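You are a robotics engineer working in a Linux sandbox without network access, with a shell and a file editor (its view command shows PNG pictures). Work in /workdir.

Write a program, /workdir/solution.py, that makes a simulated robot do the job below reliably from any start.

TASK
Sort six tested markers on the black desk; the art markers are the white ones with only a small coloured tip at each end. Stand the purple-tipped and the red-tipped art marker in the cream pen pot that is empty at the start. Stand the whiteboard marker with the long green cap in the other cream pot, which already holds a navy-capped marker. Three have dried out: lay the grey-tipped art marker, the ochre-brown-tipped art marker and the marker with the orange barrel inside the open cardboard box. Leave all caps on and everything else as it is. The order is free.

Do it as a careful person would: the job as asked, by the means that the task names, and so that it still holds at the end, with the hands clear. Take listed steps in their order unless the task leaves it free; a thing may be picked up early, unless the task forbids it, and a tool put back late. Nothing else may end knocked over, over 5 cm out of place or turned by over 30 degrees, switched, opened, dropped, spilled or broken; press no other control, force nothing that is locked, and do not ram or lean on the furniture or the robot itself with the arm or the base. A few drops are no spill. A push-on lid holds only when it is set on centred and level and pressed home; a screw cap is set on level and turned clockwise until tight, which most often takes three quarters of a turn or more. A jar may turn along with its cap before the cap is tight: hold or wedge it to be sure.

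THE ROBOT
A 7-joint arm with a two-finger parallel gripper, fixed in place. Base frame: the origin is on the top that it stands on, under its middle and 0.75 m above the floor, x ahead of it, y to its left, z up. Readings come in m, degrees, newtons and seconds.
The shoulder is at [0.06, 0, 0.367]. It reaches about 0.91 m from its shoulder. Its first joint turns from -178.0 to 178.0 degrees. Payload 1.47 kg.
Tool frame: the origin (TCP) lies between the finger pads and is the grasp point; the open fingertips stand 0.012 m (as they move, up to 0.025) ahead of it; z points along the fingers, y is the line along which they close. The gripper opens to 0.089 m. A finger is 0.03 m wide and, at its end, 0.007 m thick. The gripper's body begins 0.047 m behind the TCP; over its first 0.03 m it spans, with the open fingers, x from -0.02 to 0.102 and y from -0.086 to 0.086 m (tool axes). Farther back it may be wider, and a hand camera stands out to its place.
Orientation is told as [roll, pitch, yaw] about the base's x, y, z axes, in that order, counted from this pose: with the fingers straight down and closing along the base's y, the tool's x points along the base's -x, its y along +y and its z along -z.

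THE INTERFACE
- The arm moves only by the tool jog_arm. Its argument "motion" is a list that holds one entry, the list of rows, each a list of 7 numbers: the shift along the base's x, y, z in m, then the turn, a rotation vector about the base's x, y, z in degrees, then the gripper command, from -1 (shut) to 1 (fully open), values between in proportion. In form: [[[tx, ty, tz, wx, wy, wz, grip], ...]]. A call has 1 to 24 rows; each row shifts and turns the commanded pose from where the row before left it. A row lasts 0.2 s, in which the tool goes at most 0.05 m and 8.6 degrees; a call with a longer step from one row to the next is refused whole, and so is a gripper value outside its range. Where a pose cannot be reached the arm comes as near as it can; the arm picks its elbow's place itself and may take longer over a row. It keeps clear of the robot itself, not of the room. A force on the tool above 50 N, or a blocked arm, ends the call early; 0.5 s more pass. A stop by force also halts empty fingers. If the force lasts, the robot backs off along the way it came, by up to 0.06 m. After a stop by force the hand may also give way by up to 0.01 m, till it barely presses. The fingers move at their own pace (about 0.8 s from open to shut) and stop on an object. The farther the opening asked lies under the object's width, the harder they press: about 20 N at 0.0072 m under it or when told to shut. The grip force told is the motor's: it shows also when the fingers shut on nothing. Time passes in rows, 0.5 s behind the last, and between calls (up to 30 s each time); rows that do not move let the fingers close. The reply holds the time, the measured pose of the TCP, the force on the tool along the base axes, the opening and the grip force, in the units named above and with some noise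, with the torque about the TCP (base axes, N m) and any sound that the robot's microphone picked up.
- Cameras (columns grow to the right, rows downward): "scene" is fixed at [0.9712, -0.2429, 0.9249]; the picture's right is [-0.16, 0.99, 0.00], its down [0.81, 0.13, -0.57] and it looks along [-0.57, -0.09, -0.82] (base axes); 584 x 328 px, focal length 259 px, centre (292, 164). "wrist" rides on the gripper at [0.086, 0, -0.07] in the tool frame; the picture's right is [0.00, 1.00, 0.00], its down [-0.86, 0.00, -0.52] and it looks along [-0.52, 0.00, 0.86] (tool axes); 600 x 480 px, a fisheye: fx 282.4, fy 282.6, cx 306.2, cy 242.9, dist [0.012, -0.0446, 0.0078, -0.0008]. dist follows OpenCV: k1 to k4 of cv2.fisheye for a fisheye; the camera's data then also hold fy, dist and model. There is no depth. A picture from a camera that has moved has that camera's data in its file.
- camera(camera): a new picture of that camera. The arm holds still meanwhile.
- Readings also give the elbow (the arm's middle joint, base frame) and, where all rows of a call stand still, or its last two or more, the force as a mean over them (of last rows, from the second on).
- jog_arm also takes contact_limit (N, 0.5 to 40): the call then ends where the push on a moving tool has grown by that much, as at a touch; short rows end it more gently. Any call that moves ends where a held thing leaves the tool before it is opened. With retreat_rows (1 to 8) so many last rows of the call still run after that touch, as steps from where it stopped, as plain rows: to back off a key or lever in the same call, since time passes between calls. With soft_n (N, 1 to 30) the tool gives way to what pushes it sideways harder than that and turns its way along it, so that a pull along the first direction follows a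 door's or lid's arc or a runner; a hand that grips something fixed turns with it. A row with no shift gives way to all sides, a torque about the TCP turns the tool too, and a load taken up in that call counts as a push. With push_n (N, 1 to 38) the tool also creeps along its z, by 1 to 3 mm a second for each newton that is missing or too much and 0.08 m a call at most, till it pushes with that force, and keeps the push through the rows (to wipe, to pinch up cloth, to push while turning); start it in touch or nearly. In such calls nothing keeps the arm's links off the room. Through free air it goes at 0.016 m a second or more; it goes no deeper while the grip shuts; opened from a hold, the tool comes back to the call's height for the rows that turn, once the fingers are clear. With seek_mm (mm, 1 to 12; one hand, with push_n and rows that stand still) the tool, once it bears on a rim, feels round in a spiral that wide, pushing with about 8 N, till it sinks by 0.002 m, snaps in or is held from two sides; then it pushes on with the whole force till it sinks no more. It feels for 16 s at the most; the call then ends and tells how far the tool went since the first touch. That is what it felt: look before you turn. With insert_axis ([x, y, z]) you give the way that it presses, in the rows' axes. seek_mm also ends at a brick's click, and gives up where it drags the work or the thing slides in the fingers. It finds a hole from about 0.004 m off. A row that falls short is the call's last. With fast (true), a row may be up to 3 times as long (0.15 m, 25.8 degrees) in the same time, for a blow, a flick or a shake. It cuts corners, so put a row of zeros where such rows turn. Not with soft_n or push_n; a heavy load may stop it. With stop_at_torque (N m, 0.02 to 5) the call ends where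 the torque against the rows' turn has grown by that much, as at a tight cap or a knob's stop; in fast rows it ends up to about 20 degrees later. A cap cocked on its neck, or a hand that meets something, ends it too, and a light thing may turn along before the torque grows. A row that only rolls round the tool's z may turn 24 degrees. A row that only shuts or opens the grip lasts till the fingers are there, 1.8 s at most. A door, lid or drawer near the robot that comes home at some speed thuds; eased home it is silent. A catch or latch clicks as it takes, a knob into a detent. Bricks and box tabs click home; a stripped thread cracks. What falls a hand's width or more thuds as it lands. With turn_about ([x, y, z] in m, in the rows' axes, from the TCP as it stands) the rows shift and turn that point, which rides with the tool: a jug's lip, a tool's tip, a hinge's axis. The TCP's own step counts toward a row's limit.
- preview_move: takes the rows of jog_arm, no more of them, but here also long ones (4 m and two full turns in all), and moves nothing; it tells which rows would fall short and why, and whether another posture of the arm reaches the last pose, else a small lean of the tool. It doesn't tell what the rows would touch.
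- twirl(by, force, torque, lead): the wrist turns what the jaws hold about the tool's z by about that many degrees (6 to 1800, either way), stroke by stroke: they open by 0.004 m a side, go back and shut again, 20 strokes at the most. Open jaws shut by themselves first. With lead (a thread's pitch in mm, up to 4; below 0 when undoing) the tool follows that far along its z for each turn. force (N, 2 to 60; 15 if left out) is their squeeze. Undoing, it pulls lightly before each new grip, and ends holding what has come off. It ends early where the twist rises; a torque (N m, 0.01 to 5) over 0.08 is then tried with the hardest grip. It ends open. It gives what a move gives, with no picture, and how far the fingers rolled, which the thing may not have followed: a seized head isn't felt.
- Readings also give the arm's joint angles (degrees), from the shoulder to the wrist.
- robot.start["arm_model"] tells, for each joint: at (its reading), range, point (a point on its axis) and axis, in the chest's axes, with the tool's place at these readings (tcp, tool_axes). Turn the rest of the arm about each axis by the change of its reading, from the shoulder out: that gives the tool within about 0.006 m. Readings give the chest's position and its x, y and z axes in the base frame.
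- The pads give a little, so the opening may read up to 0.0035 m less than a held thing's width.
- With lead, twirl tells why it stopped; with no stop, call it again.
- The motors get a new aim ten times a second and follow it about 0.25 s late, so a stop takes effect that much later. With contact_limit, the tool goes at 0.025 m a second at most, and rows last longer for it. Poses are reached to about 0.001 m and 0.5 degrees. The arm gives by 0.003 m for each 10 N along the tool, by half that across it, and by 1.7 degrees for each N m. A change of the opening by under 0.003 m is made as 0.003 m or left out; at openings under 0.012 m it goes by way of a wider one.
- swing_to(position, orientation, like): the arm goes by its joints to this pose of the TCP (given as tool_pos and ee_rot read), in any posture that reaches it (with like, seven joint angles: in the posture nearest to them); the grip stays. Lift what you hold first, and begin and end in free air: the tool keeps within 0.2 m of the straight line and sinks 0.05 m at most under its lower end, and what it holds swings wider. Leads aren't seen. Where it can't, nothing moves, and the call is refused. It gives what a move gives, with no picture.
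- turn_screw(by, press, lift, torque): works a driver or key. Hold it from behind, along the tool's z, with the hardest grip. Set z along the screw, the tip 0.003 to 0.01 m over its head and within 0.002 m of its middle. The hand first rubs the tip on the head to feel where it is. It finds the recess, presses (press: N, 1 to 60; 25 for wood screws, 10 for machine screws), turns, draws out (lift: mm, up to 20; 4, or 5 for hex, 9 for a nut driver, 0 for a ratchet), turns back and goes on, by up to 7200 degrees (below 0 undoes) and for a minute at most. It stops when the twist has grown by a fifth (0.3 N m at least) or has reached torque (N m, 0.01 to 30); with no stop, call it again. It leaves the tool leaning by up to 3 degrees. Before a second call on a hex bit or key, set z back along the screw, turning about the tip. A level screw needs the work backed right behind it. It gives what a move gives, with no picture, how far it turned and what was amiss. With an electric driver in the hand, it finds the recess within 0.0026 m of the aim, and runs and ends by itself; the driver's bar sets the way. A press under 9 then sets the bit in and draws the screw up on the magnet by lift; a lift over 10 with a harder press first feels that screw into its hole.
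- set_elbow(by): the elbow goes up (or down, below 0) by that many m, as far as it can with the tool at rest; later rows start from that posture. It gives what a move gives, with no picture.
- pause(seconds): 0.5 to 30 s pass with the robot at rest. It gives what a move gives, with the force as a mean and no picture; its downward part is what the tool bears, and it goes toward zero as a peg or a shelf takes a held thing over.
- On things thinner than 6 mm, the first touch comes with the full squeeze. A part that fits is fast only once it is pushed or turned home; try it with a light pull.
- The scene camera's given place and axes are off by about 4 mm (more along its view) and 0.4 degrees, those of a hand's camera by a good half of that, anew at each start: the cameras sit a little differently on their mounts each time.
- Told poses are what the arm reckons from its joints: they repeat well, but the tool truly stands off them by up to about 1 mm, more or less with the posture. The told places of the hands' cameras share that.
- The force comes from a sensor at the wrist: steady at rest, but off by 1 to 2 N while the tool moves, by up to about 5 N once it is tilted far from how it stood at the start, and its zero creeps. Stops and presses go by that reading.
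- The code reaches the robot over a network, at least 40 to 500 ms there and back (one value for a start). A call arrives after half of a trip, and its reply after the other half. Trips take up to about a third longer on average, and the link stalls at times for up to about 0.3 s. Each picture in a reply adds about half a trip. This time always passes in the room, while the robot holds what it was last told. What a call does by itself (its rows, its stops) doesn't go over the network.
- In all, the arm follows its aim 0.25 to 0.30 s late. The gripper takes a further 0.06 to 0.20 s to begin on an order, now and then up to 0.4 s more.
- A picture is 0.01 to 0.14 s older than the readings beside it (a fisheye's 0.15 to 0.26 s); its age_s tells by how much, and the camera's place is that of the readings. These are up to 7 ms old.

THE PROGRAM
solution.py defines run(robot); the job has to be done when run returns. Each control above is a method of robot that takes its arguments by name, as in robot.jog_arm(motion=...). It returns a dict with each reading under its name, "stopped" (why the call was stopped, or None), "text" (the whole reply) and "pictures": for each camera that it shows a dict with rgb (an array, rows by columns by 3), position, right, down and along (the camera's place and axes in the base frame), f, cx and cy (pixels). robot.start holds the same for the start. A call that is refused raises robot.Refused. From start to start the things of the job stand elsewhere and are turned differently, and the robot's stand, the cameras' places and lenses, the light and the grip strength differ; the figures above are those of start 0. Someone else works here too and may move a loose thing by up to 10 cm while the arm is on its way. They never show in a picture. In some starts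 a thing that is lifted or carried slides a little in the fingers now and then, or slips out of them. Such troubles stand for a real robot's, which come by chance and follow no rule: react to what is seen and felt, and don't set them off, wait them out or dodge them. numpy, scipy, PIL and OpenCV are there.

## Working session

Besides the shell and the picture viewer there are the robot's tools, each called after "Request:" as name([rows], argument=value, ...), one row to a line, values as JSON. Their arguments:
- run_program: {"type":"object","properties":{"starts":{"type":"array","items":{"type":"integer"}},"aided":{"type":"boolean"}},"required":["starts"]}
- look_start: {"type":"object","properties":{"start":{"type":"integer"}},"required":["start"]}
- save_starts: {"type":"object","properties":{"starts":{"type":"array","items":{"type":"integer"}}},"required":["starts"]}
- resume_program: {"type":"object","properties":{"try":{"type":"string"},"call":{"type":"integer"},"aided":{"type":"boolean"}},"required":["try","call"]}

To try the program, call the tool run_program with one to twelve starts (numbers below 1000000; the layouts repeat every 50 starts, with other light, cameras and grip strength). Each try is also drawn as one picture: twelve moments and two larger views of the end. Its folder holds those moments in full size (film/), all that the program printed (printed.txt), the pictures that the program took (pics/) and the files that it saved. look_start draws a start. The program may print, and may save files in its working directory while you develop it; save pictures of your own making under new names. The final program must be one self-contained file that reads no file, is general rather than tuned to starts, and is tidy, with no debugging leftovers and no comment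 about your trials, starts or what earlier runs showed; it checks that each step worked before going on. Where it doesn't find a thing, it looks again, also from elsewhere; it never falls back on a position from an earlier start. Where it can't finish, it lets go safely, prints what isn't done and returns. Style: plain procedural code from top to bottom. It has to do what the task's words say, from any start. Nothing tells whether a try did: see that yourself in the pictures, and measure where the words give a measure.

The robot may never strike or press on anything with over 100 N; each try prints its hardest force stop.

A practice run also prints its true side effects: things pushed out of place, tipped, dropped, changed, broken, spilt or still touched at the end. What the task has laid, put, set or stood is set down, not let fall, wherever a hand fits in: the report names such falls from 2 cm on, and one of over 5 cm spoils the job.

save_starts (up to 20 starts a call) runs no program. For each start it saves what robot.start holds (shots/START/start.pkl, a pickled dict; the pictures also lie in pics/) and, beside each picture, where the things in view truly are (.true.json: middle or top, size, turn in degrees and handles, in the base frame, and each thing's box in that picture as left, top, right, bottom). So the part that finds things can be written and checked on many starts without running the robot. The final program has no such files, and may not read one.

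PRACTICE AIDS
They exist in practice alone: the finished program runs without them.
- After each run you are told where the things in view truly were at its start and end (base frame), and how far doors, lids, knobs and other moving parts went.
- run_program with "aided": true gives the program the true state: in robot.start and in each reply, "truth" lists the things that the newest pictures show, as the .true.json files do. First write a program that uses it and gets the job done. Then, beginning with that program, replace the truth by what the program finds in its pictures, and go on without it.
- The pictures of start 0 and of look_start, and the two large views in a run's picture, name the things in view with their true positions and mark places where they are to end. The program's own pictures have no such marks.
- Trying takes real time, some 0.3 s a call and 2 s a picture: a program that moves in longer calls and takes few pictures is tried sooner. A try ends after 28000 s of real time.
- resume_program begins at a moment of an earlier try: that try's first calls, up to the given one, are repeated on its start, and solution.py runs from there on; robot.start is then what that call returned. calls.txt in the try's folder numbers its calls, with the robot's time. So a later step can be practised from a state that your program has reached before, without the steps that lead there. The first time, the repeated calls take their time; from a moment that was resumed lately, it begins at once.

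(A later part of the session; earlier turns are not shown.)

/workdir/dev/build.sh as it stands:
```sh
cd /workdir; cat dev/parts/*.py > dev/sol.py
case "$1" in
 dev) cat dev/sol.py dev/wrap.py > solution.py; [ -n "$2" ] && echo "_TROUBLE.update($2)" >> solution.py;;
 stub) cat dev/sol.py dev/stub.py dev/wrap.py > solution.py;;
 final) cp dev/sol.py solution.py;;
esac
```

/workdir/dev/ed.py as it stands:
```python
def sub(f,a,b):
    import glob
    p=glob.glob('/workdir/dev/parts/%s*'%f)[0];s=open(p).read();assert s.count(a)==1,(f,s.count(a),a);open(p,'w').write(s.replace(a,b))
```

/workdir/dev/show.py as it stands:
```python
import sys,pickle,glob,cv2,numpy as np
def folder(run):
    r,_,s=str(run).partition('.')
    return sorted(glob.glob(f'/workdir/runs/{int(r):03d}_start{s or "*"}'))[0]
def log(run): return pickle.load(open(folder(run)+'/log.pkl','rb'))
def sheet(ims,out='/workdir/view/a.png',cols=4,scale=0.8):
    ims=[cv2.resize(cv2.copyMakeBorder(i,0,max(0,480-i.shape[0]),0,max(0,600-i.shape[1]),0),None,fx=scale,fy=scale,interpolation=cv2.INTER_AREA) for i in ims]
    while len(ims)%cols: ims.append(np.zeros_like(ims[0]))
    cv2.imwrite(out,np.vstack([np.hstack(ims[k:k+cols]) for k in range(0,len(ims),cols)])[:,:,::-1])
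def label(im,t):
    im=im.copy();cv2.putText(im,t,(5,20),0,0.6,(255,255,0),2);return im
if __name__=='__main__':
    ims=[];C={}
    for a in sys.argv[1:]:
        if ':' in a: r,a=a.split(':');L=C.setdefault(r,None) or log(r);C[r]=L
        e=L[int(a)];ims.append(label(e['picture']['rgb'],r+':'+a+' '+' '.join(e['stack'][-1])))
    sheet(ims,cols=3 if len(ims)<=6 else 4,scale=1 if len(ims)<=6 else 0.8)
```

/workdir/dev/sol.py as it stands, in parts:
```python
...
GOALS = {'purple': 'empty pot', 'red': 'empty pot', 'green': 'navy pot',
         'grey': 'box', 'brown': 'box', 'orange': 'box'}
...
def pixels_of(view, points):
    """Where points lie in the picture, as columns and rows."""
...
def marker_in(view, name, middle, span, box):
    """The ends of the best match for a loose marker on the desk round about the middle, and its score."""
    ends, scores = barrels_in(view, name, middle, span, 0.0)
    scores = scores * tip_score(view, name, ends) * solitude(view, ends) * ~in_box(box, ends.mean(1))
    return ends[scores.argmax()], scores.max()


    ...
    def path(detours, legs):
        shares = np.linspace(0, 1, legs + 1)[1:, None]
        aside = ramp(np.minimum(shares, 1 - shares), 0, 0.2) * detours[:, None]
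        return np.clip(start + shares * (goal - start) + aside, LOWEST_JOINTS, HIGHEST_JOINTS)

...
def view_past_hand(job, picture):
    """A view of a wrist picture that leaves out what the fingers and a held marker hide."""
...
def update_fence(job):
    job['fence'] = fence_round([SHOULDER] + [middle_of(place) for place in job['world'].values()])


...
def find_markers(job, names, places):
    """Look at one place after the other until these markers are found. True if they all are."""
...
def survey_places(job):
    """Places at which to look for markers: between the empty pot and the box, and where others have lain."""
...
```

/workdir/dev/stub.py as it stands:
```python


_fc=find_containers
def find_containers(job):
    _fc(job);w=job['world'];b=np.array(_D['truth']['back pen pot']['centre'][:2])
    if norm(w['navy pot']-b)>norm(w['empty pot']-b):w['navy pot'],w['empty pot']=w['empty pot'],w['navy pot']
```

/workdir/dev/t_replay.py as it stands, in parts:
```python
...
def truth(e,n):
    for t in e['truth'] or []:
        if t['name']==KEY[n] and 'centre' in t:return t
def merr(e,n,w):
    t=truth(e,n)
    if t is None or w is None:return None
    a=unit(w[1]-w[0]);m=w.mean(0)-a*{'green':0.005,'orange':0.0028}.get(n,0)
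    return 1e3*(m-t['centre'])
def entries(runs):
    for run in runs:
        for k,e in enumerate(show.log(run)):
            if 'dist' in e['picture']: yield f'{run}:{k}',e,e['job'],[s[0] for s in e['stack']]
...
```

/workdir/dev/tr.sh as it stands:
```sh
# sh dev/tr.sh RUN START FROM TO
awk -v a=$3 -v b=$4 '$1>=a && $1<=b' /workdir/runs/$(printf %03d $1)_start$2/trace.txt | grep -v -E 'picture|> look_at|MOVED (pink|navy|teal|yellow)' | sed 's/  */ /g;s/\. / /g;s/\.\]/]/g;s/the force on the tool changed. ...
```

```bash
cd /workdir; cat dev/parts/5_move* dev/parts/6_know*
```

```text
# ---------------------------------------------------------------- moving and looking

def tool_pose(job):
    axes = Rotation.from_euler('xyz', job['reading']['ee_rot'], degrees=True).as_matrix() * [-1, 1, -1]
    return np.array(job['reading']['tool_pos']), axes


def has_reached(job, position, axes):
    here, now = tool_pose(job)
    return norm(position - here) < 0.004 and np.abs(axes - now).max() < 0.04


def take_reading(job, reading):
    """Keep a reply. False if the call was stopped or the held marker has left the fingers, which is then taken to lie under them."""
    job['reading'], name = reading, job['held']
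    if name and abs(reading['gripper_width'] - 2 * MARKERS[name]['radius'] + 0.001) > 0.004:
        job['world'][name] = job['world'][name] + middle_of(carried(*tool_pose(job), job['in hand'])) - middle_of(job['world'][name])
        job['held'], job['opening'] = None, max(reading['gripper_width'], PICK_OPENING)
        return False
    return not reading['stopped']


def jog(job, step, count=1, **options):
    """Make a step (a shift and a turn in degrees) in so many rows, with the grip as it is meant to be."""
    grip = -1.0 if job['held'] else min(2 * job['opening'] / WIDE_OPEN - 1, 1.0)
    row = np.append(step / count, grip).tolist()
    return take_reading(job, job['robot'].jog_arm(motion=[[row] * count], **options))


def move(job, position, axes, **options):
    """Take the tool straight to a nearby pose. True if it got there."""
    here, now = tool_pose(job)
    shift, turn = position - here, Rotation.from_matrix(axes @ now.T).as_rotvec(degrees=True)
    count = int(np.clip(np.ceil(max(norm(shift) / (0.003 if options else 0.025), norm(turn) / 5)), 2, 24))
    return jog(job, np.append(shift, turn), count, **options) and has_reached(job, position, axes)


def open_to(job, opening):
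    job['held'], job['opening'] = None, opening
    if abs(job['reading']['gripper_width'] - opening) > 0.003:
        jog(job, np.zeros(6))


def shut_on(job, name):
    """Shut the fingers on a marker. True if they stop at its width."""
    position, axes = tool_pose(job)
    job['in hand'] = (job['world'][name] - position) @ axes * [1, 0, 1]
    job['held'], job['opening'] = name, 2 * MARKERS[name]['radius']
    jog(job, np.zeros(6))
    return bool(job['held'])


def swing(job, joints, halvings=2):
    """Move by the joints to a nearby posture, if need be in shorter legs or straight. True unless that went wrong."""
    _, _, (position,), (axes,) = chain_of(joints[None])
    orientation = Rotation.from_matrix(axes * [-1, 1, -1]).as_euler('xyz', degrees=True)
    try:
        return take_reading(job, job['robot'].swing_to(position=position.tolist(), orientation=orientation.tolist(),
                                                       like=np.degrees(joints).tolist()))
    except job['robot'].Refused:
        if not halvings:
            return move(job, position, axes)
        return all(swing(job, leg, halvings - 1) for leg in ((present_joints(job) + joints) / 2, joints))


def travel(job, position, axes):
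    """Take the tool through free air to a pose. True if it got there."""
    goal = joints_for(position[None], axes[None])[0][0]
    return all(swing(job, joints) for joints in plan_path(job, goal)) and has_reached(job, position, axes)


def picture_of(job, camera):
    take_reading(job, job['robot'].pause(seconds=0.5))
    return job['robot'].camera(camera=camera)['pictures'][camera]


def view_past_hand(job, picture):
    """A view of a wrist picture that leaves out what the fingers and a held marker hide."""
    centres, radii = arm_balls(present_joints(job)[None], job['reading']['gripper_width'])
    balls = [(centre, radius) for centre, radius in zip(centres[0], radii) if radius < 0.015]
    if job['held']:
        balls += [(centre, 0.009) for centre in np.linspace(*carried(*tool_pose(job), job['in hand']), 30)]
    return make_view(picture, job['white'], balls)


def look_at(job, target, distance, attempt=0, like=None):
    """A wrist picture of a target, from another side on each further attempt."""
    if not job['held']:
        open_to(job, WIDE_OPEN)
    slant = 0.35 * min(attempt, 1) * level(2.4 * attempt)
    travel(job, *plan_look(job, target, distance, slant, present_joints(job) if like is None else like))
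    return picture_of(job, 'wrist')


# ---------------------------------------------------------------- keeping track of things

def contents_of(job, goal):
    return [name for name in job['inside'] if job['inside'][name] == goal]


def update_fence(job):
    job['fence'] = fence_round([SHOULDER] + [middle_of(place) for place in job['world'].values()])


def containers_in(job, view, goal, middle, span):
    """Good fits of a pot or of the box with their scores, the best first, leaving out the other pot."""
    others = [job['world'][pot] for pot in POTS if pot != goal and pot in job['world']]
    fits = boxes_in(view, middle, span) if goal == 'box' else pots_in(view, middle, span)
    return [(place, score) for place, score in fits
            if score > 0.35 and all(norm(place[:2] - other) > 0.085 for other in others)]


def has_stayed(job, view, goal):
    """Whether a view shows a pot or the box where it was last found."""
    before = job['world'][goal]
    return any(norm(place[:2] - before[:2]) < 0.012 and norm(np.sin(place[2:] - before[2:])) < 0.1
               for place, _ in containers_in(job, view, goal, before, 0.06))


def note_container(job, view, goal):
    """Find a pot or the box near where it was last seen. What is in it moves along."""
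    world = job['world']
    places = [place for place, _ in containers_in(job, view, goal, world[goal], 0.14)]
    if not places:
        return False
    place = places[0] if goal == 'box' else min(places, key=lambda place: norm(place - world[goal]))
    turn = np.eye(3)
    if goal == 'box':
        place[2] -= np.pi * np.round((place[2] - world[goal][2]) / np.pi)
        turn = Rotation.from_rotvec((place[2] - world[goal][2]) * UP).as_matrix()
    for name in contents_of(job, goal):
        world[name] = carried(middle_of(place), turn, world[name] - middle_of(world[goal]))
    world[goal] = place
    update_fence(job)
    return True


def note_marker(job, view, name, middle, span, least, moved=np.inf):
    """Find a marker that lies round about the middle, with at least this score and not moved any farther."""
    ends, score = marker_in(view, name, middle, span, job['world']['box'])
    before = job['world'].get(name, ends)
    if score < least or norm(middle_of(ends) - middle_of(before)) > moved:
        return False
    if name != 'green' and dot(ends[1] - ends[0], before[1] - before[0]) < 0:
        ends = turned_round(name, ends)
    job['world'][name] = ends
    job['loose'].add(name)
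    update_fence(job)
    return True


def note_markers(job, view, names, middle, span, least):
    """Look for these markers in a view and follow any other that shows well. Returns those not found."""
    for name in job['loose'] - set(names):
        note_marker(job, view, name, middle, span, 0.7, 0.13)
    return [name for name in names if not note_marker(job, view, name, middle, span, least)]


def note_held(job, picture):
    """Follow the held marker if it has slid or turned in the fingers."""
    job['in hand'] = held_in(make_view(picture, job['white']), job['held'], *tool_pose(job), job['in hand'])


def note_cap(job, picture):
    """Tell at which end the held orange marker has its black cap, which hardly shows against the desk."""
    in_front = cap_in_front(make_view(picture, job['white']), carried(*tool_pose(job), job['in hand']))
    if in_front is not None and in_front != (job['in hand'][1, 0] > job['in hand'][0, 0]):
        job['in hand'] = turned_round('orange', job['in hand'])
    return in_front is not None


def note_contents(job, view, goal, names):
    """Find those of these markers that stand in a pot or lie flat in the box."""
    world, seen = job['world'], {}
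    if goal in POTS:
        fits = {name: standing_in(view, name, world[goal]) for name in names}
        seen = {name: ends for name, (ends, score) in fits.items() if score > 0.55}
    else:
        for barrel in {MARKERS[name]['barrel'] for name in names}:
            alike = [name for name in names if MARKERS[name]['barrel'] == barrel]
            found = boxed_in(view, alike[0], world[goal])
            gaps = [[norm(middle_of(ends) - middle_of(world[name])) for ends in found] for name in alike]
            seen.update({alike[row]: found[column] for row, column in zip(*linear_sum_assignment(gaps))})
    world.update(seen)
    job['inside'].update(dict.fromkeys(seen, goal))


def look_into(job, goal, attempt, like=None, newcomers=()):
    """A picture of a pot or the box from above, in which it has been found; else None."""
    for _ in range(2):
        before = middle_of(job['world'][goal])
        picture = look_at(job, before + (0.1 if goal in POTS else 0.02) * UP, 0.3 if job['held'] else 0.24, attempt, like)
        if job['held']:
            note_held(job, picture)
        view = view_past_hand(job, picture)
        if not note_container(job, view, goal):
            return None
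        if norm(middle_of(job['world'][goal]) - before) < 0.03:
            break
    note_contents(job, view, goal, [*contents_of(job, goal), *newcomers])
    return picture


def check_inside(job, name, goal):
    """Look into a pot or the box, from other sides if need be. True if the marker is in it."""
    return any(look_into(job, goal, attempt, newcomers=[name]) and name in job['inside'] for attempt in range(3))


def guess_containers(job, goals, refuted):
    """Place these containers where the scene camera or the wrist camera now shows them best."""
    scene, wrist = picture_of(job, 'scene'), picture_of(job, 'wrist')
    views = make_view(scene, white_of(scene)), view_past_hand(job, wrist)
    for goal in goals:
        job['world'].pop(goal, None)
    for goal in goals:
        fits = [(place, score) for view in views for place, score in containers_in(job, view, goal, SHOULDER, 1.0)
                if all(norm(middle_of(place) - wrong) > 0.05 for wrong in refuted)]
        if fits:
            job['world'][goal] = max(fits, key=lambda fit: fit[1])[0]
    update_fence(job)


def find_containers(job):
    """Find the box and the two pots, each confirmed from above, and tell which pot holds the navy marker."""
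    world, unsure, refuted, navy = job['world'], ['box', *POTS], [], {}
    guess_containers(job, unsure, refuted)
    for setback in range(6):
        for goal in [goal for goal in unsure if goal in world]:
            picture = look_into(job, goal, 0) or look_into(job, goal, 1)
            if not picture:
                refuted.append(middle_of(world[goal]))
                continue
            unsure.remove(goal)
            if goal in POTS:
                navy[goal] = standing_in(view_past_hand(job, picture), 'navy', world[goal])
        if not unsure:
            break
        look_at(job, middle_of(SHOULDER) + 0.45 * level(0.7 * (setback % 3 - 1)), 0.45, setback)
        guess_containers(job, unsure, refuted)
    if unsure:
        return False
    if navy['empty pot'][1] > navy['navy pot'][1]:
        world['empty pot'], world['navy pot'] = world['navy pot'], world['empty pot']
    world['navy'], score = max(navy.values(), key=lambda fit: fit[1])
    if score > 0.55:
        job['inside']['navy'] = 'navy pot'
    return score > 0.55 or check_inside(job, 'navy', 'navy pot')


def find_markers(job, names, places):
    """Look at one place after the other until these markers are found. True if they all are."""
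    for attempt, place in enumerate(places):
        view = view_past_hand(job, look_at(job, place, 0.36, attempt))
        names = note_markers(job, view, names, place, 0.3, max(0.66 - 0.04 * attempt, 0.45))
        if not names:
            return True
    return False


def survey_places(job):
    """Places at which to look for markers: between the empty pot and the box, and where others have lain."""
    world = job['world']
    pot, box = middle_of(world['empty pot']), middle_of(world['box'])
    for share in (0.4, 0.15, 0.6, 0.3, 0.85):
        yield pot + share * (box - pot)
        known = [world[name] for name in job['loose']] + list(job['picked at'].values())
        if known:
            yield np.mean([middle_of(place) for place in known], 0)


def find_again(job, name):
    """Search for a marker round where it was last, then in its container, then all over the desk."""
    job['loose'].discard(name)
    if name in job['world']:
        if find_markers(job, [name], [middle_of(job['world'][name])] * 3) or check_inside(job, name, GOALS[name]):
            return True
    return find_markers(job, [name], survey_places(job))
```

```bash
cd /workdir; cat dev/parts/7_job*; cat dev/wrap.py
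```

```text
# ---------------------------------------------------------------- the steps of the job

def hover_over(job, name, position, axes):
    """Go to a pose above a marker and see it from there. True if it still lies as it did."""
    before = job['world'][name]
    open_to(job, PICK_OPENING)
    if not travel(job, position, axes):
        return False
    view = view_past_hand(job, picture_of(job, 'wrist'))
    missing = note_markers(job, view, [name], middle_of(before), 0.14, max(0.62 - 0.06 * job['setbacks'][name], 0.45))
    return not missing and norm(job['world'][name] - before).max() < 0.015


def rake_in(job, name):
    """Draw a marker that is too far off for a grip toward the robot with the fingertips. True if it was tried."""
    (tilt, gap, pull), cost = plan_rake(job, name)
    (position,), (axes,), outward = rake_pose(name, job['world'][name], tilt, -gap)
    if cost > FEASIBLE or not hover_over(job, name, position + 0.04 * UP - 0.1 * axes[:, 2], axes):
        return False
    ends = job['world'][name]
    for share, drawn, height in ((1, -gap, 0.035), (1, -gap, 0), (0.7, 0.03, 0), (0.45, 0.015 + pull / 2, 0), (0.2, pull, 0)):
        (position,), (axes,), _ = rake_pose(name, ends, share * tilt, drawn)
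        move(job, position + height * UP, axes, contact_limit=12 if drawn > 0 else 4)
        if job['reading']['stopped'] and drawn > 0:
            break
    position, axes = tool_pose(job)
    move(job, position + PICK_LIFT * UP, axes)
    job['world'][name] = ends - pull * outward
    return True


def pick_up(job, name, way, grip):
    """Take a marker with this grip and lift it. True if it is in the fingers."""
    ends = job['world'][name]
    (position,), (axes,) = grip_pose(name, ends[::way], grip[None])
    planned = grip_cost(job, name, GOALS[name], ends[::way], grip[None])
    if not hover_over(job, name, position + PICK_LIFT * UP, axes):
        return False
    ends = job['world'][name]
    if grip_cost(job, name, GOALS[name], ends[::way], grip[None]) > planned + FEASIBLE / 2:
        return False
    (position,), (axes,) = grip_pose(name, ends[::way], grip[None])
    if move(job, position + 0.04 * UP, axes, contact_limit=4):
        move(job, position - 0.0035 * UP, axes, contact_limit=3)
        move(job, tool_pose(job)[0] + 0.001 * UP, axes)
    if has_reached(job, position, axes) and shut_on(job, name):
        job['loose'].discard(name)
        job['picked at'].setdefault(name, np.append(middle_of(ends)[:2], np.arctan2(*(ends[1] - ends[0])[1::-1])))
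    else:
        open_to(job, job['opening'])
    move(job, position + PICK_LIFT * UP, axes)
    return bool(job['held'])


def resting_pose(job, goal, settings):
    return [part[0] for part in rest_pose(job, job['held'], goal, job['in hand'][None], settings[None])]


def still_in_line(job, goal, settings, planned, goal_in_view):
    """Look at the held marker, and at its goal if that is in view. True if the planned pose needs little correction."""
    picture = picture_of(job, 'wrist')
    if not job['held']:
        return False
    note_held(job, picture)
    if goal_in_view and not has_stayed(job, view_past_hand(job, picture), goal):
        return False
    position, axes, _ = resting_pose(job, goal, settings)
    return norm(position - planned[0]) < 0.02 and np.abs(axes - planned[1]).max() < 0.15


def lower_onto(job, goal, settings):
    """Bring the held marker down to a goal in checked stages and let go. True if it was let go there."""
    name = job['held']
    planned = position, axes, rise = resting_pose(job, goal, settings)
    if not travel(job, position + rise, axes) or not still_in_line(job, goal, settings, planned, False):
        return False
    position, axes, rise = resting_pose(job, goal, settings)
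    ready = move(job, position + 0.68 * rise, axes, contact_limit=3) and still_in_line(job, goal, settings, planned, goal != 'desk')
    if ready:
        position, axes, rise = resting_pose(job, goal, settings)
        by_touch = 0.0 if goal in POTS else settings[3] + 0.001
        if move(job, position + 0.64 * rise, axes, contact_limit=3):
            move(job, position - by_touch * UP, axes, contact_limit=3)
        ready = bool(job['held']) and tool_pose(job)[0][2] < position[2] + max(0.018 - by_touch, 0.005)
    if ready:
        job['world'][name] = carried(*tool_pose(job), job['in hand'])
        open_to(job, release_opening(name))
    move(job, position + rise, axes)
    return ready


def put_down(job, goal):
    """Set the held marker down in a pot or in the box. True if it was let go there."""
    name = job['held']
    settings, cap_known = plan_rest(job, name, goal)[0], False
    for attempt in range(5):
        if not job['held']:
            break
        position, axes, rise = resting_pose(job, goal, settings)
        picture = look_into(job, goal, attempt, joints_for((position + rise)[None], axes[None])[0][0])
        if not picture or not job['held']:
            continue
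        cap_known = name != 'orange' or note_cap(job, picture) or cap_known or attempt > 2
        settings, cost = plan_rest(job, name, goal)
        if cost > FEASIBLE + 6:
            break
        if cap_known and lower_onto(job, goal, settings):
            return True
    return False


def put_back(job):
    """Lay the held marker down where it was first taken from, or failing that on what is under the hand."""
    for _ in range(3):
        if job['held']:
            lower_onto(job, 'desk', plan_rest(job, job['held'], 'desk')[0])
    if job['held']:
        position, axes = tool_pose(job)
        move(job, position * [1, 1, 0], axes, contact_limit=3)
        open_to(job, PICK_OPENING)
        move(job, position, axes)


def sort_marker(job, name):
    """Take a marker from the desk to its goal, after drawing it nearer if need be. True if it is then seen there."""
    goal, world, setbacks = GOALS[name], job['world'], job['setbacks'][name]
    way, grip, cost = plan_grip(job, name, goal)
    if cost > FEASIBLE / (1 + setbacks) and norm((middle_of(world[name]) - SHOULDER)[:2]) > 0.72 and rake_in(job, name):
        if not find_markers(job, [name], [middle_of(world[name])] * 2):
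            return False
        way, grip, cost = plan_grip(job, name, goal)
    if cost > FEASIBLE + 5 * setbacks or not pick_up(job, name, way, grip):
        return False
    if put_down(job, goal):
        return check_inside(job, name, goal)
    put_back(job)
    return False


def next_marker(job):
    """The marker to sort next: the nearest, but the orange one first and any that gave trouble last."""
    def rank(name):
        distance = norm(middle_of(job['world'][name]) - SHOULDER) if name in job['loose'] else np.inf
        return job['setbacks'][name] // 2, name != 'orange', distance

    return min((name for name in GOALS if name not in job['inside'] and job['setbacks'][name] < 7), key=rank, default=None)


def run(robot):
    job = {'robot': robot, 'reading': robot.start, 'white': white_of(robot.start['pictures']['wrist']),
           'world': {}, 'loose': set(), 'inside': {}, 'picked at': {}, 'setbacks': dict.fromkeys(GOALS, 0),
           'held': None, 'opening': WIDE_OPEN}
    if find_containers(job):
        find_markers(job, GOALS, survey_places(job))
        while name := next_marker(job):
            if name not in job['loose'] or not sort_marker(job, name):
                job['setbacks'][name] += 1 if find_again(job, name) else 3
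    for name in GOALS:
        if name not in job['inside']:
            print(f'Not done: the {name} marker was not seen in the {GOALS[name]}.')


# ================= development wrapper (not part of the final program)
import pickle as _pk, time as _time, copy as _copy, traceback as _tb
np.set_printoptions(precision=3, suppress=True, linewidth=220)
_KEY={'purple':'purple-tipped art marker','red':'red-tipped art marker','brown':'brown-tipped art marker','grey':'grey-tipped art marker','green':'green-capped Fernsteep whiteboard marker','orange':'orange permanent marker','empty pot':'front pen pot','navy pot':'back pen pot','box':'cardboard box'}
_TROUBLE={}
_F=open('trace.txt','w')
_D={'log':[],'truth':{},'stack':[],'job':None}
class _Robot:
    def __init__(s,r): s.r=r;s.start=r.start;s.Refused=r.Refused;s.n=0;s.moved=set();s.rng=np.random.default_rng(int(r.start['pictures']['scene']['rgb'].sum())+_TROUBLE.get('seed',0));s.note(r.start)
    def note(s,x):
        for t in x.get('truth') or []:
            if 'centre' in t:
                o=_D['truth'].get(t['name']);j=_D['job']
                if o and j and t['name'] in _KEY.values() and t['name']!=_KEY.get(j['held']) and norm(np.subtract(o['centre'],t['centre']))>0.008:_p('MOVED',t['name'],o['centre'],t['centre'],o.get('yaw'),t.get('yaw'),t.get('tilt'))
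                _D['truth'][t['name']]=t
    def __getattr__(s,k):
        def call(**kw):
            s.n+=1
            try: x=getattr(s.r,k)(**kw)
            except s.Refused as e: _p('REFUSED',k,str(e)[:300]);raise
            s.note(x);job=_D['job']
            if _TROUBLE.get('drop') and job['held'] and k in('swing_to','jog_arm') and 'contact_limit' not in kw and x['tool_pos'][2]>0.125 and x['gripper_width']>0.01 and s.rng.random()<_TROUBLE['drop']:
                d=s.rng.uniform(0,0.015)*level(s.rng.uniform(0,7))
                s.r.jog_arm(motion=[[[*d,0,0,0,g] for g in(-1,-0.3,-0.3,-0.3)]])
                x=dict(s.r.jog_arm(motion=[[[0,0,0,0,0,0,-1]]]),stopped='the held thing left the tool (test)');s.note(x);_p('TESTDROP',job['held'],np.array(x['tool_pos']))
            if _TROUBLE.get('move') and k=='swing_to' and len(job['picked at'])+len(job['loose'])>5 and s.rng.random()<_TROUBLE['move']:
                aim=[n for f in _D['stack'][::-1] for n in f[1:] if n in job['loose'] or n in POTS+('box',)]
                n=aim[0] if aim and s.rng.random()<0.7 else s.rng.choice([*job['loose'],*POTS,'box'])
                if n not in s.moved:
                    s.moved.add(n);w=job['world'];d=s.rng.uniform(0.02,0.1)*level(s.rng.uniform(0,7));a=s.rng.uniform(-0.5,0.5);m=middle_of(w[n]);T=Rotation.from_rotvec(a*UP).as_matrix()
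                    for o in ([n] if n in MARKERS else contents_of(job,n)):w[o]=carried(m+d,T,w[o]-m)
                    if n not in MARKERS:w[n]=w[n]+[d[0],d[1],a][:len(w[n])]
                    _p('TESTMOVE',n,d,'%.2f'%a)
            if k=='camera':
                _D['log'].append(dict(call=s.n,stack=list(_D['stack']),picture=x['pictures'][kw['camera']],truth=x.get('truth'),job=_copy.deepcopy({a:({c:d for c,d in b.items() if c!='pictures'} if a=='reading' else b) for a,b in job.items() if a!='robot'})))
                _p('picture',len(_D['log'])-1,kw['camera'])
            elif k=='swing_to':
                d=np.array(x['joint angles'])-kw['like']
                _p('swing',np.array(x['tool_pos']),np.round(x['joint angles']),'w %.4f'%x['gripper_width'],'OFF %s'%np.round(d) if np.abs(d).max()>12 else '','STOP '+x['stopped'][:90] if x['stopped'] else '')
            elif k=='jog_arm':
                _p('jog',np.array(x['tool_pos']),np.round(x['joint angles']),'w %.4f'%x['gripper_width'],'F',np.array(x['wrist_force']),'STOP '+x['stopped'][:90] if x['stopped'] else '','REACH' if 'reach' in x['text'] else '')
            elif k=='preview_move' and 'fall short' in x['text']:_p('PREVIEW',x['text'][:400])
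            if k!='camera':
                for l in x['text'].split('\n'):
                    if 'sound' in l or 'heard' in l or 'thud' in l:_p('SOUND',l)
            return x
        return call
def _p(*a):
    j=_D['job'];_F.flush();print('%3d %5.1f'%(j['robot'].n,j['reading']['clock']) if j else '',' '*len(_D['stack']),*a,file=_F)
def _short(v):
    if isinstance(v,dict):return '.'
    if isinstance(v,np.ndarray):return str(np.round(v,3).tolist()) if v.size<8 else 'arr'
    if isinstance(v,(tuple,list)):return '('+', '.join(_short(x) for x in v)+')'
    if isinstance(v,float):return '%.3f'%v
    return str(v)
def _err(job,n):
    t=_D['truth'].get(_KEY.get(n))
    if not t or n not in job['world']:return ''
    w=job['world'][n];c=np.array(t['centre'])
    if n in MARKERS:
        if job['held']==n:w=carried(*tool_pose(job),job['in hand'])
        a=unit(w[1]-w[0]);m=w.mean(0)-a*{'green':0.005,'orange':0.0028}.get(n,0)
        return 'ERR mm %s yaw %.1f tilt %.0f/%s'%(np.round(1e3*(m-c),1),(np.degrees(np.arctan2(a[1],a[0]))-t['yaw'])%180-90,np.degrees(np.arccos(a[2])),t['tilt'])
    return 'ERR mm %s'%np.round(1e3*(w[:2]-c[:2]),1)+(' yaw %.1f'%((np.degrees(w[2])-t['yaw']+90)%180-90) if n=='box' else '')
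def _wrap(fname,enter):
    f=globals()[fname]
    def g(*a,**k):
        if isinstance(a[0],dict) and 'robot' in a[0]:_D['job']=a[0]
        names=[x for x in a if isinstance(x,str)]
        if enter:_p('>',fname,*names)
        _D['stack'].append((fname,*names))
        try:r=f(*a,**k)
        finally:_D['stack'].pop()
        e=''
        if fname=='note_contents':e=' '.join(n+(' '+_err(_D['job'],n) if n in _D['job']['inside'] else ' NOT SEEN') for n in a[3])
        elif fname.startswith('note_'):e=_err(_D['job'],names[0] if names else _D['job']['held'])
        if fname=='held_in' and r is not a[4]:_p('SLID',_short(a[4]*1e3),_short(r*1e3))
        if fname=='held_in':pass
        elif fname=='marker_in':_D['score']='%.2f'%r[1]
        elif fname=='containers_in':_D['score']=' '.join('%.2f'%c for _,c in r[:2])
        elif fname=='note_marker' and not r and len(a)>6:pass
        elif fname!='look_at':_p('<',fname,*names,_short(r),_D.pop('score','') if fname.startswith(('note_','has_')) else '',e)
        return r
    globals()[fname]=g
for _n in 'find_containers find_markers check_inside hover_over rake_in pick_up put_down put_back find_again lower_onto sort_marker look_at'.split():_wrap(_n,True)
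for _n in 'has_stayed note_container note_marker note_held note_cap note_contents still_in_line plan_grip plan_rest plan_rake marker_in held_in standing_in containers_in'.split():
    if _n in globals():_wrap(_n,False)
_run=run
def run(robot):
    t0=_time.time()
    try:_run(_Robot(robot))
    except Exception:print('CRASH',_tb.format_exc())
    finally:
        _F.close();_pk.dump(_D['log'],open('log.pkl','wb'));print('cpu %.0f real %.0f'%(_time.process_time(),_time.time()-t0))
```

```bash
cd /workdir; python - <<'E'
import sys; sys.path.insert(0,'dev')
from ed import sub
sub('6', """    world[goal] = place
    update_fence(job)
""", """    world[goal] = place
""")
sub('6', """    job['loose'].add(name)
    update_fence(job)
""", """    job['loose'].add(name)
""")
sub('7', """        find_markers(job, GOALS, survey_places(job))
        while""", """        find_markers(job, GOALS, survey_places(job))
        update_fence(job)
        while""")
E
cat dev/at.py; ls dev; ls; sh dev/tr.sh 015 152 140 190 | cut -c1-170 | grep -v "swing\|jog" | head -60
```

```text
"""python dev/at.py RUN.START:call call ... -> view/a.png"""
import sys;sys.path.insert(0,'/workdir/dev')
import show
ims=[]
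for a in sys.argv[1:]:
    if ':' in a: r,a=a.split(':');L=show.log(r)
    e=min(L,key=lambda e:abs(e['call']-int(a)));ims.append(show.label(e['picture']['rgb'],f"{r}:{e['call']} "+' '.join(e['stack'][-1])))
show.sheet(ims,cols=3 if len(ims)<=6 else 4,scale=0.9 if len(ims)<=6 else 0.7)
at.py
build.sh
data.py
ed.py
exp1.py
exp2.py
kin0.py
mont.py
parts
parts_v1
parts_v2
show.py
sol.py
stub.py
sum.sh
t_a.py
t_box2.py
t_boxed.py
t_boxfit.py
t_cap.py
t_crowd.py
t_depth.py
t_drops.py
t_held.py
t_log.py
t_maps.py
t_o2.py
t_orange.py
t_pitch.py
t_plan.py
t_plan2.py
t_plate.py
t_pot2.py
t_pots.py
t_rel.py
t_replay.py
t_see1.py
t_see2.py
t_slide.py
t_stage2.py
t_stand.py
t_standbox.py
t_stay.py
tr.sh
vlib.py
wrap.py
x1.py
x2.py
x3.py
xlib.py
dev
pics
runs
shots
solution.py
start0
viewawk: fatal: cannot open file `/workdir/runs/013_start152/trace.txt' for reading: No such file or directory
```

```bash
cd /workdir; cat dev/tr.sh dev/sum.sh dev/show.py; ls runs | tail -40; cat dev/t_replay.py
```

```text
# sh dev/tr.sh RUN START FROM TO
awk -v a=$3 -v b=$4 '$1>=a && $1<=b' /workdir/runs/$(printf %03d $1)_start$2/trace.txt | grep -v -E 'picture|> look_at|MOVED (pink|navy|teal|yellow)' | sed 's/  */ /g;s/\. / /g;s/\.\]/]/g;s/the force on the tool changed.*//' | cut -c1-150
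# sh dev/sum.sh RUN : one-screen summary of the traces
for d in /workdir/runs/$(printf %03d $1)_start*; do
echo "== $(basename $d) $(tail -1 $d/trace.txt | awk '{print $1" calls "$2" s"}') $(cat $d/printed.txt | tr '\n' ' ' | cut -c1-${2:-300})"
grep -E "TEST|MOVED|SLID|STOP (the|stopped in row [0-9]:)|REACH|NOT SEEN|< (sort_marker|pick_up|hover_over|lower_onto|put_down|check_inside|find_again|find_markers|note_container|has_stayed).* False|> (put_back|find_again)" $d/trace.txt | sed 's/  */ /g;s/\. / /g;s/\.\]/]/g' | cut -c1-170 | head -${3:-14}
done
import sys,pickle,glob,cv2,numpy as np
def folder(run):
    r,_,s=str(run).partition('.')
    return sorted(glob.glob(f'/workdir/runs/{int(r):03d}_start{s or "*"}'))[0]
def log(run): return pickle.load(open(folder(run)+'/log.pkl','rb'))
def sheet(ims,out='/workdir/view/a.png',cols=4,scale=0.8):
    ims=[cv2.resize(cv2.copyMakeBorder(i,0,max(0,480-i.shape[0]),0,max(0,600-i.shape[1]),0),None,fx=scale,fy=scale,interpolation=cv2.INTER_AREA) for i in ims]
    while len(ims)%cols: ims.append(np.zeros_like(ims[0]))
    cv2.imwrite(out,np.vstack([np.hstack(ims[k:k+cols]) for k in range(0,len(ims),cols)])[:,:,::-1])
def label(im,t):
    im=im.copy();cv2.putText(im,t,(5,20),0,0.6,(255,255,0),2);return im
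if __name__=='__main__':
    ims=[];C={}
    for a in sys.argv[1:]:
        if ':' in a: r,a=a.split(':');L=C.setdefault(r,None) or log(r);C[r]=L
        e=L[int(a)];ims.append(label(e['picture']['rgb'],r+':'+a+' '+' '.join(e['stack'][-1])))
    sheet(ims,cols=3 if len(ims)<=6 else 4,scale=1 if len(ims)<=6 else 0.8)
011_start54
011_start55
011_start57
011_start63
011_start64
011_start74
011_start75
011_start86
011_start88
012_start100
012_start101
012_start102
012_start108
012_start110
012_start111
012_start112
012_start116
012_start127
012_start139
013_start101
014_start107
014_start109
014_start115
014_start118
014_start119
014_start120
014_start121
014_start122
014_start123
014_start125
014_start126
014_start128
015_start150
015_start151
015_start152
015_start153
015_start155
015_start161
015_start163
015_start177
"""Replay detectors on logged pictures: python dev/t_replay.py what run run ..."""
import sys;sys.path.insert(0,'dev')
from sol import *
import show,copy
np.set_printoptions(precision=1,suppress=True,linewidth=200)
KEY={'purple':'purple-tipped art marker','red':'red-tipped art marker','brown':'brown-tipped art marker','grey':'grey-tipped art marker','green':'green-capped Fernsteep whiteboard marker','orange':'orange permanent marker','empty pot':'front pen pot','navy pot':'back pen pot','box':'cardboard box'}
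def truth(e,n):
    for t in e['truth'] or []:
        if t['name']==KEY[n] and 'centre' in t:return t
def merr(e,n,w):
    t=truth(e,n)
    if t is None or w is None:return None
    a=unit(w[1]-w[0]);m=w.mean(0)-a*{'green':0.005,'orange':0.0028}.get(n,0)
    return 1e3*(m-t['centre'])
def entries(runs):
    for run in runs:
        for k,e in enumerate(show.log(run)):
            if 'dist' in e['picture']: yield f'{run}:{k}',e,e['job'],[s[0] for s in e['stack']]
if __name__=='__main__':
  what=sys.argv[1]
  for tag,e,job,st in entries(sys.argv[2:]):
    if what=='orange':
        t=truth(e,'orange')
        if t is None:continue
        if job['held']=='orange':
            w,s=held_in(make_view(e['picture'],job['white']),'orange',*tool_pose(job),job['in hand']);print(tag,'held %.2f'%s,merr(e,'orange',carried(*tool_pose(job),w)))
        elif ('check_inside',) [0] in st and e['stack'][-2][-1]=='box':
            w,s=marker_in(view_past_hand(job,e['picture']),'orange',job['world']['box'],0.1,BOX_FLOOR,(0,-0.3,0.3));print(tag,'box %.2f'%s,merr(e,'orange',w))
        elif 'find_markers' in st and t['centre'][2]<0.01 or e['stack'][-1]==('hover_over','orange') and t['centre'][2]<0.01:
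            w,s=marker_in(view_past_hand(job,e['picture']),'orange',np.array(t['centre']),0.2);print(tag,'desk %.2f'%s,merr(e,'orange',w))
    if what=='box':
        t=truth(e,'box')
        if t is None or 'box' not in job['world'] or not (any(s[-1]=='box' for s in e['stack'][-2:])):continue
        if job['reading']['tool_pos'][2]<0.07:continue
        f=boxes_in(view_past_hand(job,e['picture']),job['world']['box'],0.14)
        if f:print(tag,st[-1],job['held'],'%.2f'%f[0][1],1e3*(f[0][0][:2]-t['centre'][:2]),'%.1f'%((np.degrees(f[0][0][2])-t['yaw']+90)%180-90))
```

```bash
cd /workdir; sed -i 's/\$(printf %03d \$1)/$(printf %03d $(expr $1 + 0))/' dev/tr.sh dev/sum.sh; sh dev/tr.sh 15 152 135 190 | grep -v "swing\|jog" | head -50; python - <<'E'
import sys;sys.path.insert(0,'dev')
from t_replay import *
L=show.log('15.152')
ims=[]
for e in L:
    if 140<=e['call']<=190 and 'dist' in e['picture']:
        t=truth(e,'green')
        if t is None: continue
        c,r=pixels_of(e['picture'],np.array(t['centre']))
        c,r=int(c),int(r)
        im=cv2.copyMakeBorder(e['picture']['rgb'],100,100,100,100,0)[r:r+200,c:c+200]
        if im.shape[:2]==(200,200): ims.append(show.label(cv2.resize(im,(400,400),interpolation=cv2.INTER_CUBIC),str(e['call'])))
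ims=ims[:8]
while len(ims)%4: ims.append(np.zeros_like(ims[0]))
cv2.imwrite('view/a.png',np.vstack([np.hstack(ims[k:k+4]) for k in range(0,len(ims),4)])[:,:,::-1])
E
```

```text
139 245.3 < pick_up green True 
139 245.3 > put_down navy pot
139 245.3 < plan_rest green navy pot ([-0.021, -0.003, 2.206, 0.004, -0.002, -0.0], 0.458) 
142 250.2 TESTDROP green [0.783 0.273 0.242]
142 250.2 SOUND heard: thud
144 255.5 < note_container navy pot True 0.72 ERR mm [ 1.5 -0.5]
144 255.5 < standing_in navy ([[0.813, 0.371, 0.006], [0.838, 0.405, 0.142]], 0.920) 
144 255.5 < note_contents navy pot None navy 
144 255.5 < put_down navy pot False 
144 255.5 > put_back
144 255.5 < put_back None 
144 255.5 < sort_marker green False 
144 255.5 > find_again green
144 255.5 > find_markers
148 260.0 < note_marker grey True 0.83 ERR mm [0.2 1.3 0.3] yaw 0.0 tilt 90/90
148 260.0 < note_marker green False 0.36 ERR mm [117.7 53.6 0 ] yaw 65.8 tilt 90/91
151 263.0 < note_marker grey True 0.82 ERR mm [1.4 0.7 0.3] yaw 0.3 tilt 90/90
151 263.0 < note_marker brown True 0.87 ERR mm [1.8 1.7 0.3] yaw 0.1 tilt 90/90
151 263.0 < note_marker green False 0.29 ERR mm [117.7 53.6 0 ] yaw 65.8 tilt 90/91
154 265.9 < note_marker green False 0.40 ERR mm [117.7 53.6 0 ] yaw 65.8 tilt 90/91
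154 265.9 < find_markers False 
154 265.9 > check_inside green navy pot
157 269.1 < note_container navy pot True 0.71 ERR mm [ 1.1 -0.1]
157 269.1 < standing_in navy ([[0.815, 0.351, 0.006], [0.834, 0.409, 0.134]], 0.951) 
157 269.1 < standing_in green ([[0.818, 0.4, 0.006], [0.839, 0.397, 0.136]], -0.000) 
157 269.1 < note_contents navy pot None navy green NOT SEEN
160 271.7 < note_container navy pot True 0.63 ERR mm [ 1.9 -0.2]
160 271.7 < standing_in navy ([[0.815, 0.349, 0.006], [0.835, 0.409, 0.133]], 0.917) 
160 271.7 < standing_in green ([[0.83, 0.392, 0.006], [0.808, 0.341, 0.126]], -0.000) 
160 271.7 < note_contents navy pot None navy green NOT SEEN
163 275.2 < note_container navy pot True 0.73 ERR mm [1.4 1 ]
163 275.2 < standing_in navy ([[0.817, 0.351, 0.006], [0.835, 0.409, 0.134]], 0.952) 
163 275.2 < standing_in green ([[0.818, 0.391, 0.006], [0.841, 0.361, 0.132]], -0.000) 
163 275.2 < note_contents navy pot None navy green NOT SEEN
163 275.2 < check_inside green navy pot False 
163 275.2 > find_markers
167 279.8 < note_marker green False 0.64 ERR mm [117.7 53.6 0 ] yaw 65.8 tilt 90/91
170 282.9 < note_marker grey True 0.83 ERR mm [0.2 0.7 0.3] yaw 0.0 tilt 90/90
170 282.9 < note_marker brown True 0.86 ERR mm [0.9 0.4 0.3] yaw 0.0 tilt 90/90
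170 282.9 < note_marker green False 0.25 ERR mm [117.7 53.6 0 ] yaw 65.8 tilt 90/91
173 285.8 < note_marker grey True 0.83 ERR mm [-0.1 3 0.3] yaw 0.1 tilt 90/90
173 285.8 < note_marker green False 0.41 ERR mm [117.7 53.6 0 ] yaw 65.8 tilt 90/91
177 291.0 < note_marker grey True 0.83 ERR mm [0.9 0.6 0.3] yaw -0.2 tilt 90/90
177 291.0 < note_marker brown True 0.86 ERR mm [0.9 0.3 0.3] yaw 0.0 tilt 90/90
177 291.0 < note_marker green False 0.48 ERR mm [117.7 53.6 0 ] yaw 65.8 tilt 90/91
180 294.8 < note_marker green True 0.67 ERR mm [ 0.5 -0 0 ] yaw 0.2 tilt 90/91
180 294.8 < find_markers True 
180 294.8 < find_again green True 
180 294.8 > sort_marker green
180 294.8 < plan_grip green navy pot (-1, [0.609, 0.017], 2.228) 
```

View /workdir/view/a.png

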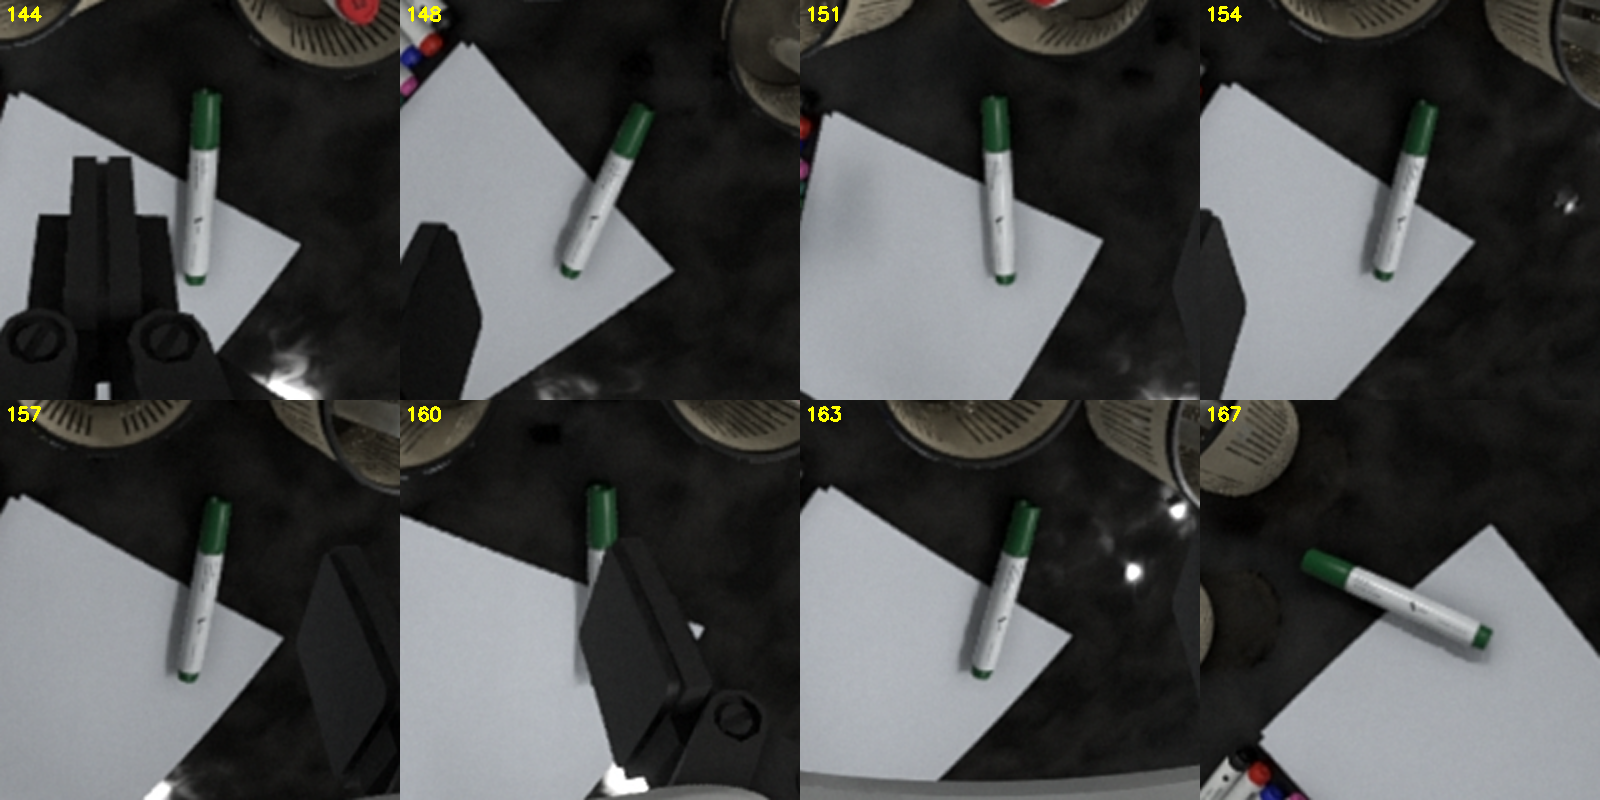

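```bash
cd /workdir; sh dev/build.sh dev; cat > dev/t_hat.py <<'E'
import sys;sys.path.insert(0,'/workdir/dev')
from t_replay import *
import sol
def hat(view,e,job,k):
    raw=e['picture']['rgb'];rgb=cv2.GaussianBlur(raw.astype(np.float32),(0,0),0.6)/job['white'].astype(np.float32)
    w=np.minimum(rgb.min(2),1.1)
    size=int(k*view['f']/view['position'][2])|1
    base=cv2.morphologyEx(w,cv2.MORPH_OPEN,cv2.getStructuringElement(cv2.MORPH_ELLIPSE,(size,size)))
    return dict(view,white=view['white']-base)
if __name__=='__main__':
  ims=[]
  for tag,e,job,st in entries(['15.152']):
    if not 140<=e['call']<=190 or truth(e,'green') is None:continue
    v=view_past_hand(job,e['picture']);c=np.array(truth(e,'green')['centre']);out=[]
    for k in (0,0.022,0.03,0.04):
        vv=hat(v,e,job,k) if k else v
        w,s=marker_in(vv,'green',c+[0.05,0.03,0],0.3,job['world']['box']);out.append('%.2f %s'%(s,merr(e,'green',w)[:2]))
        if k==0.03:ims.append(np.repeat((np.nan_to_num(vv['white']).clip(0,1)*255).astype(np.uint8)[...,None],3,2))
    print(e['call'],st[-1],out)
  show.sheet(ims[1:7],cols=3,scale=0.9)
E
python dev/t_hat.py
```

```text
144 look_at ['0.30 [0.8 0.5]', '0.56 [1.7 0.6]', '0.59 [1.7 0.4]', '0.62 [1.5 0.5]']
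148 look_at ['0.37 [ 0.4 -0. ]', '0.58 [2.  0.3]', '0.58 [2.3 0.2]', '0.59 [1.9 0. ]']
151 look_at ['0.28 [0.8 0.8]', '0.00 [ 127.1 -223.9]', '0.56 [2.2 0.3]', '0.73 [1.5 0.5]']
154 look_at ['0.39 [ 1.2 -0.2]', '0.00 [ 126.1 -189.5]', '0.00 [ 126.4 -173.2]', '0.00 [ 126.1 -189.5]']
157 look_at ['0.39 [ 1.2 -0.2]', '0.45 [ 2.9 -0.8]', '0.48 [ 3.1 -1.6]', '0.47 [ 2.2 -0.6]']
160 look_at ['0.00 [ 195.8 -190.3]', '0.00 [ 196.1 -189.9]', '0.00 [ 196.  -189.9]', '0.00 [ 196.  -189.9]']
163 look_at ['0.39 [ 1.5 -0.8]', '0.00 [-281.9  320.6]', '0.00 [-284.   320.7]', '0.70 [ 1.5 -0.8]']
167 look_at ['0.65 [1.7 0.4]', '0.60 [2.8 0. ]', '0.63 [ 1.3 -0.5]', '0.69 [1.5 0.1]']
170 look_at ['0.20 [0.3 1.5]', '0.47 [0.1 2.2]', '0.49 [0.1 2.6]', '0.53 [1.4 1.8]']
173 look_at ['0.41 [0.7 0.3]', '0.39 [-11.   -7.2]', '0.57 [ 3.3 -0.4]', '0.59 [ 3.2 -0.3]']
177 look_at ['0.47 [1.7 1.5]', '0.56 [2.2 1.6]', '0.57 [2.1 2.2]', '0.60 [2.2 1.7]']
180 look_at ['0.67 [ 0.6 -0. ]', '0.61 [1.8 0.1]', '0.63 [ 0.8 -0.2]', '0.71 [0.7 0. ]']
185 hover_over ['0.71 [1.3 0.5]', '0.64 [ 2.  -0.3]', '0.63 [-0.8 -1.1]', '0.69 [ 1.2 -0.2]']
```

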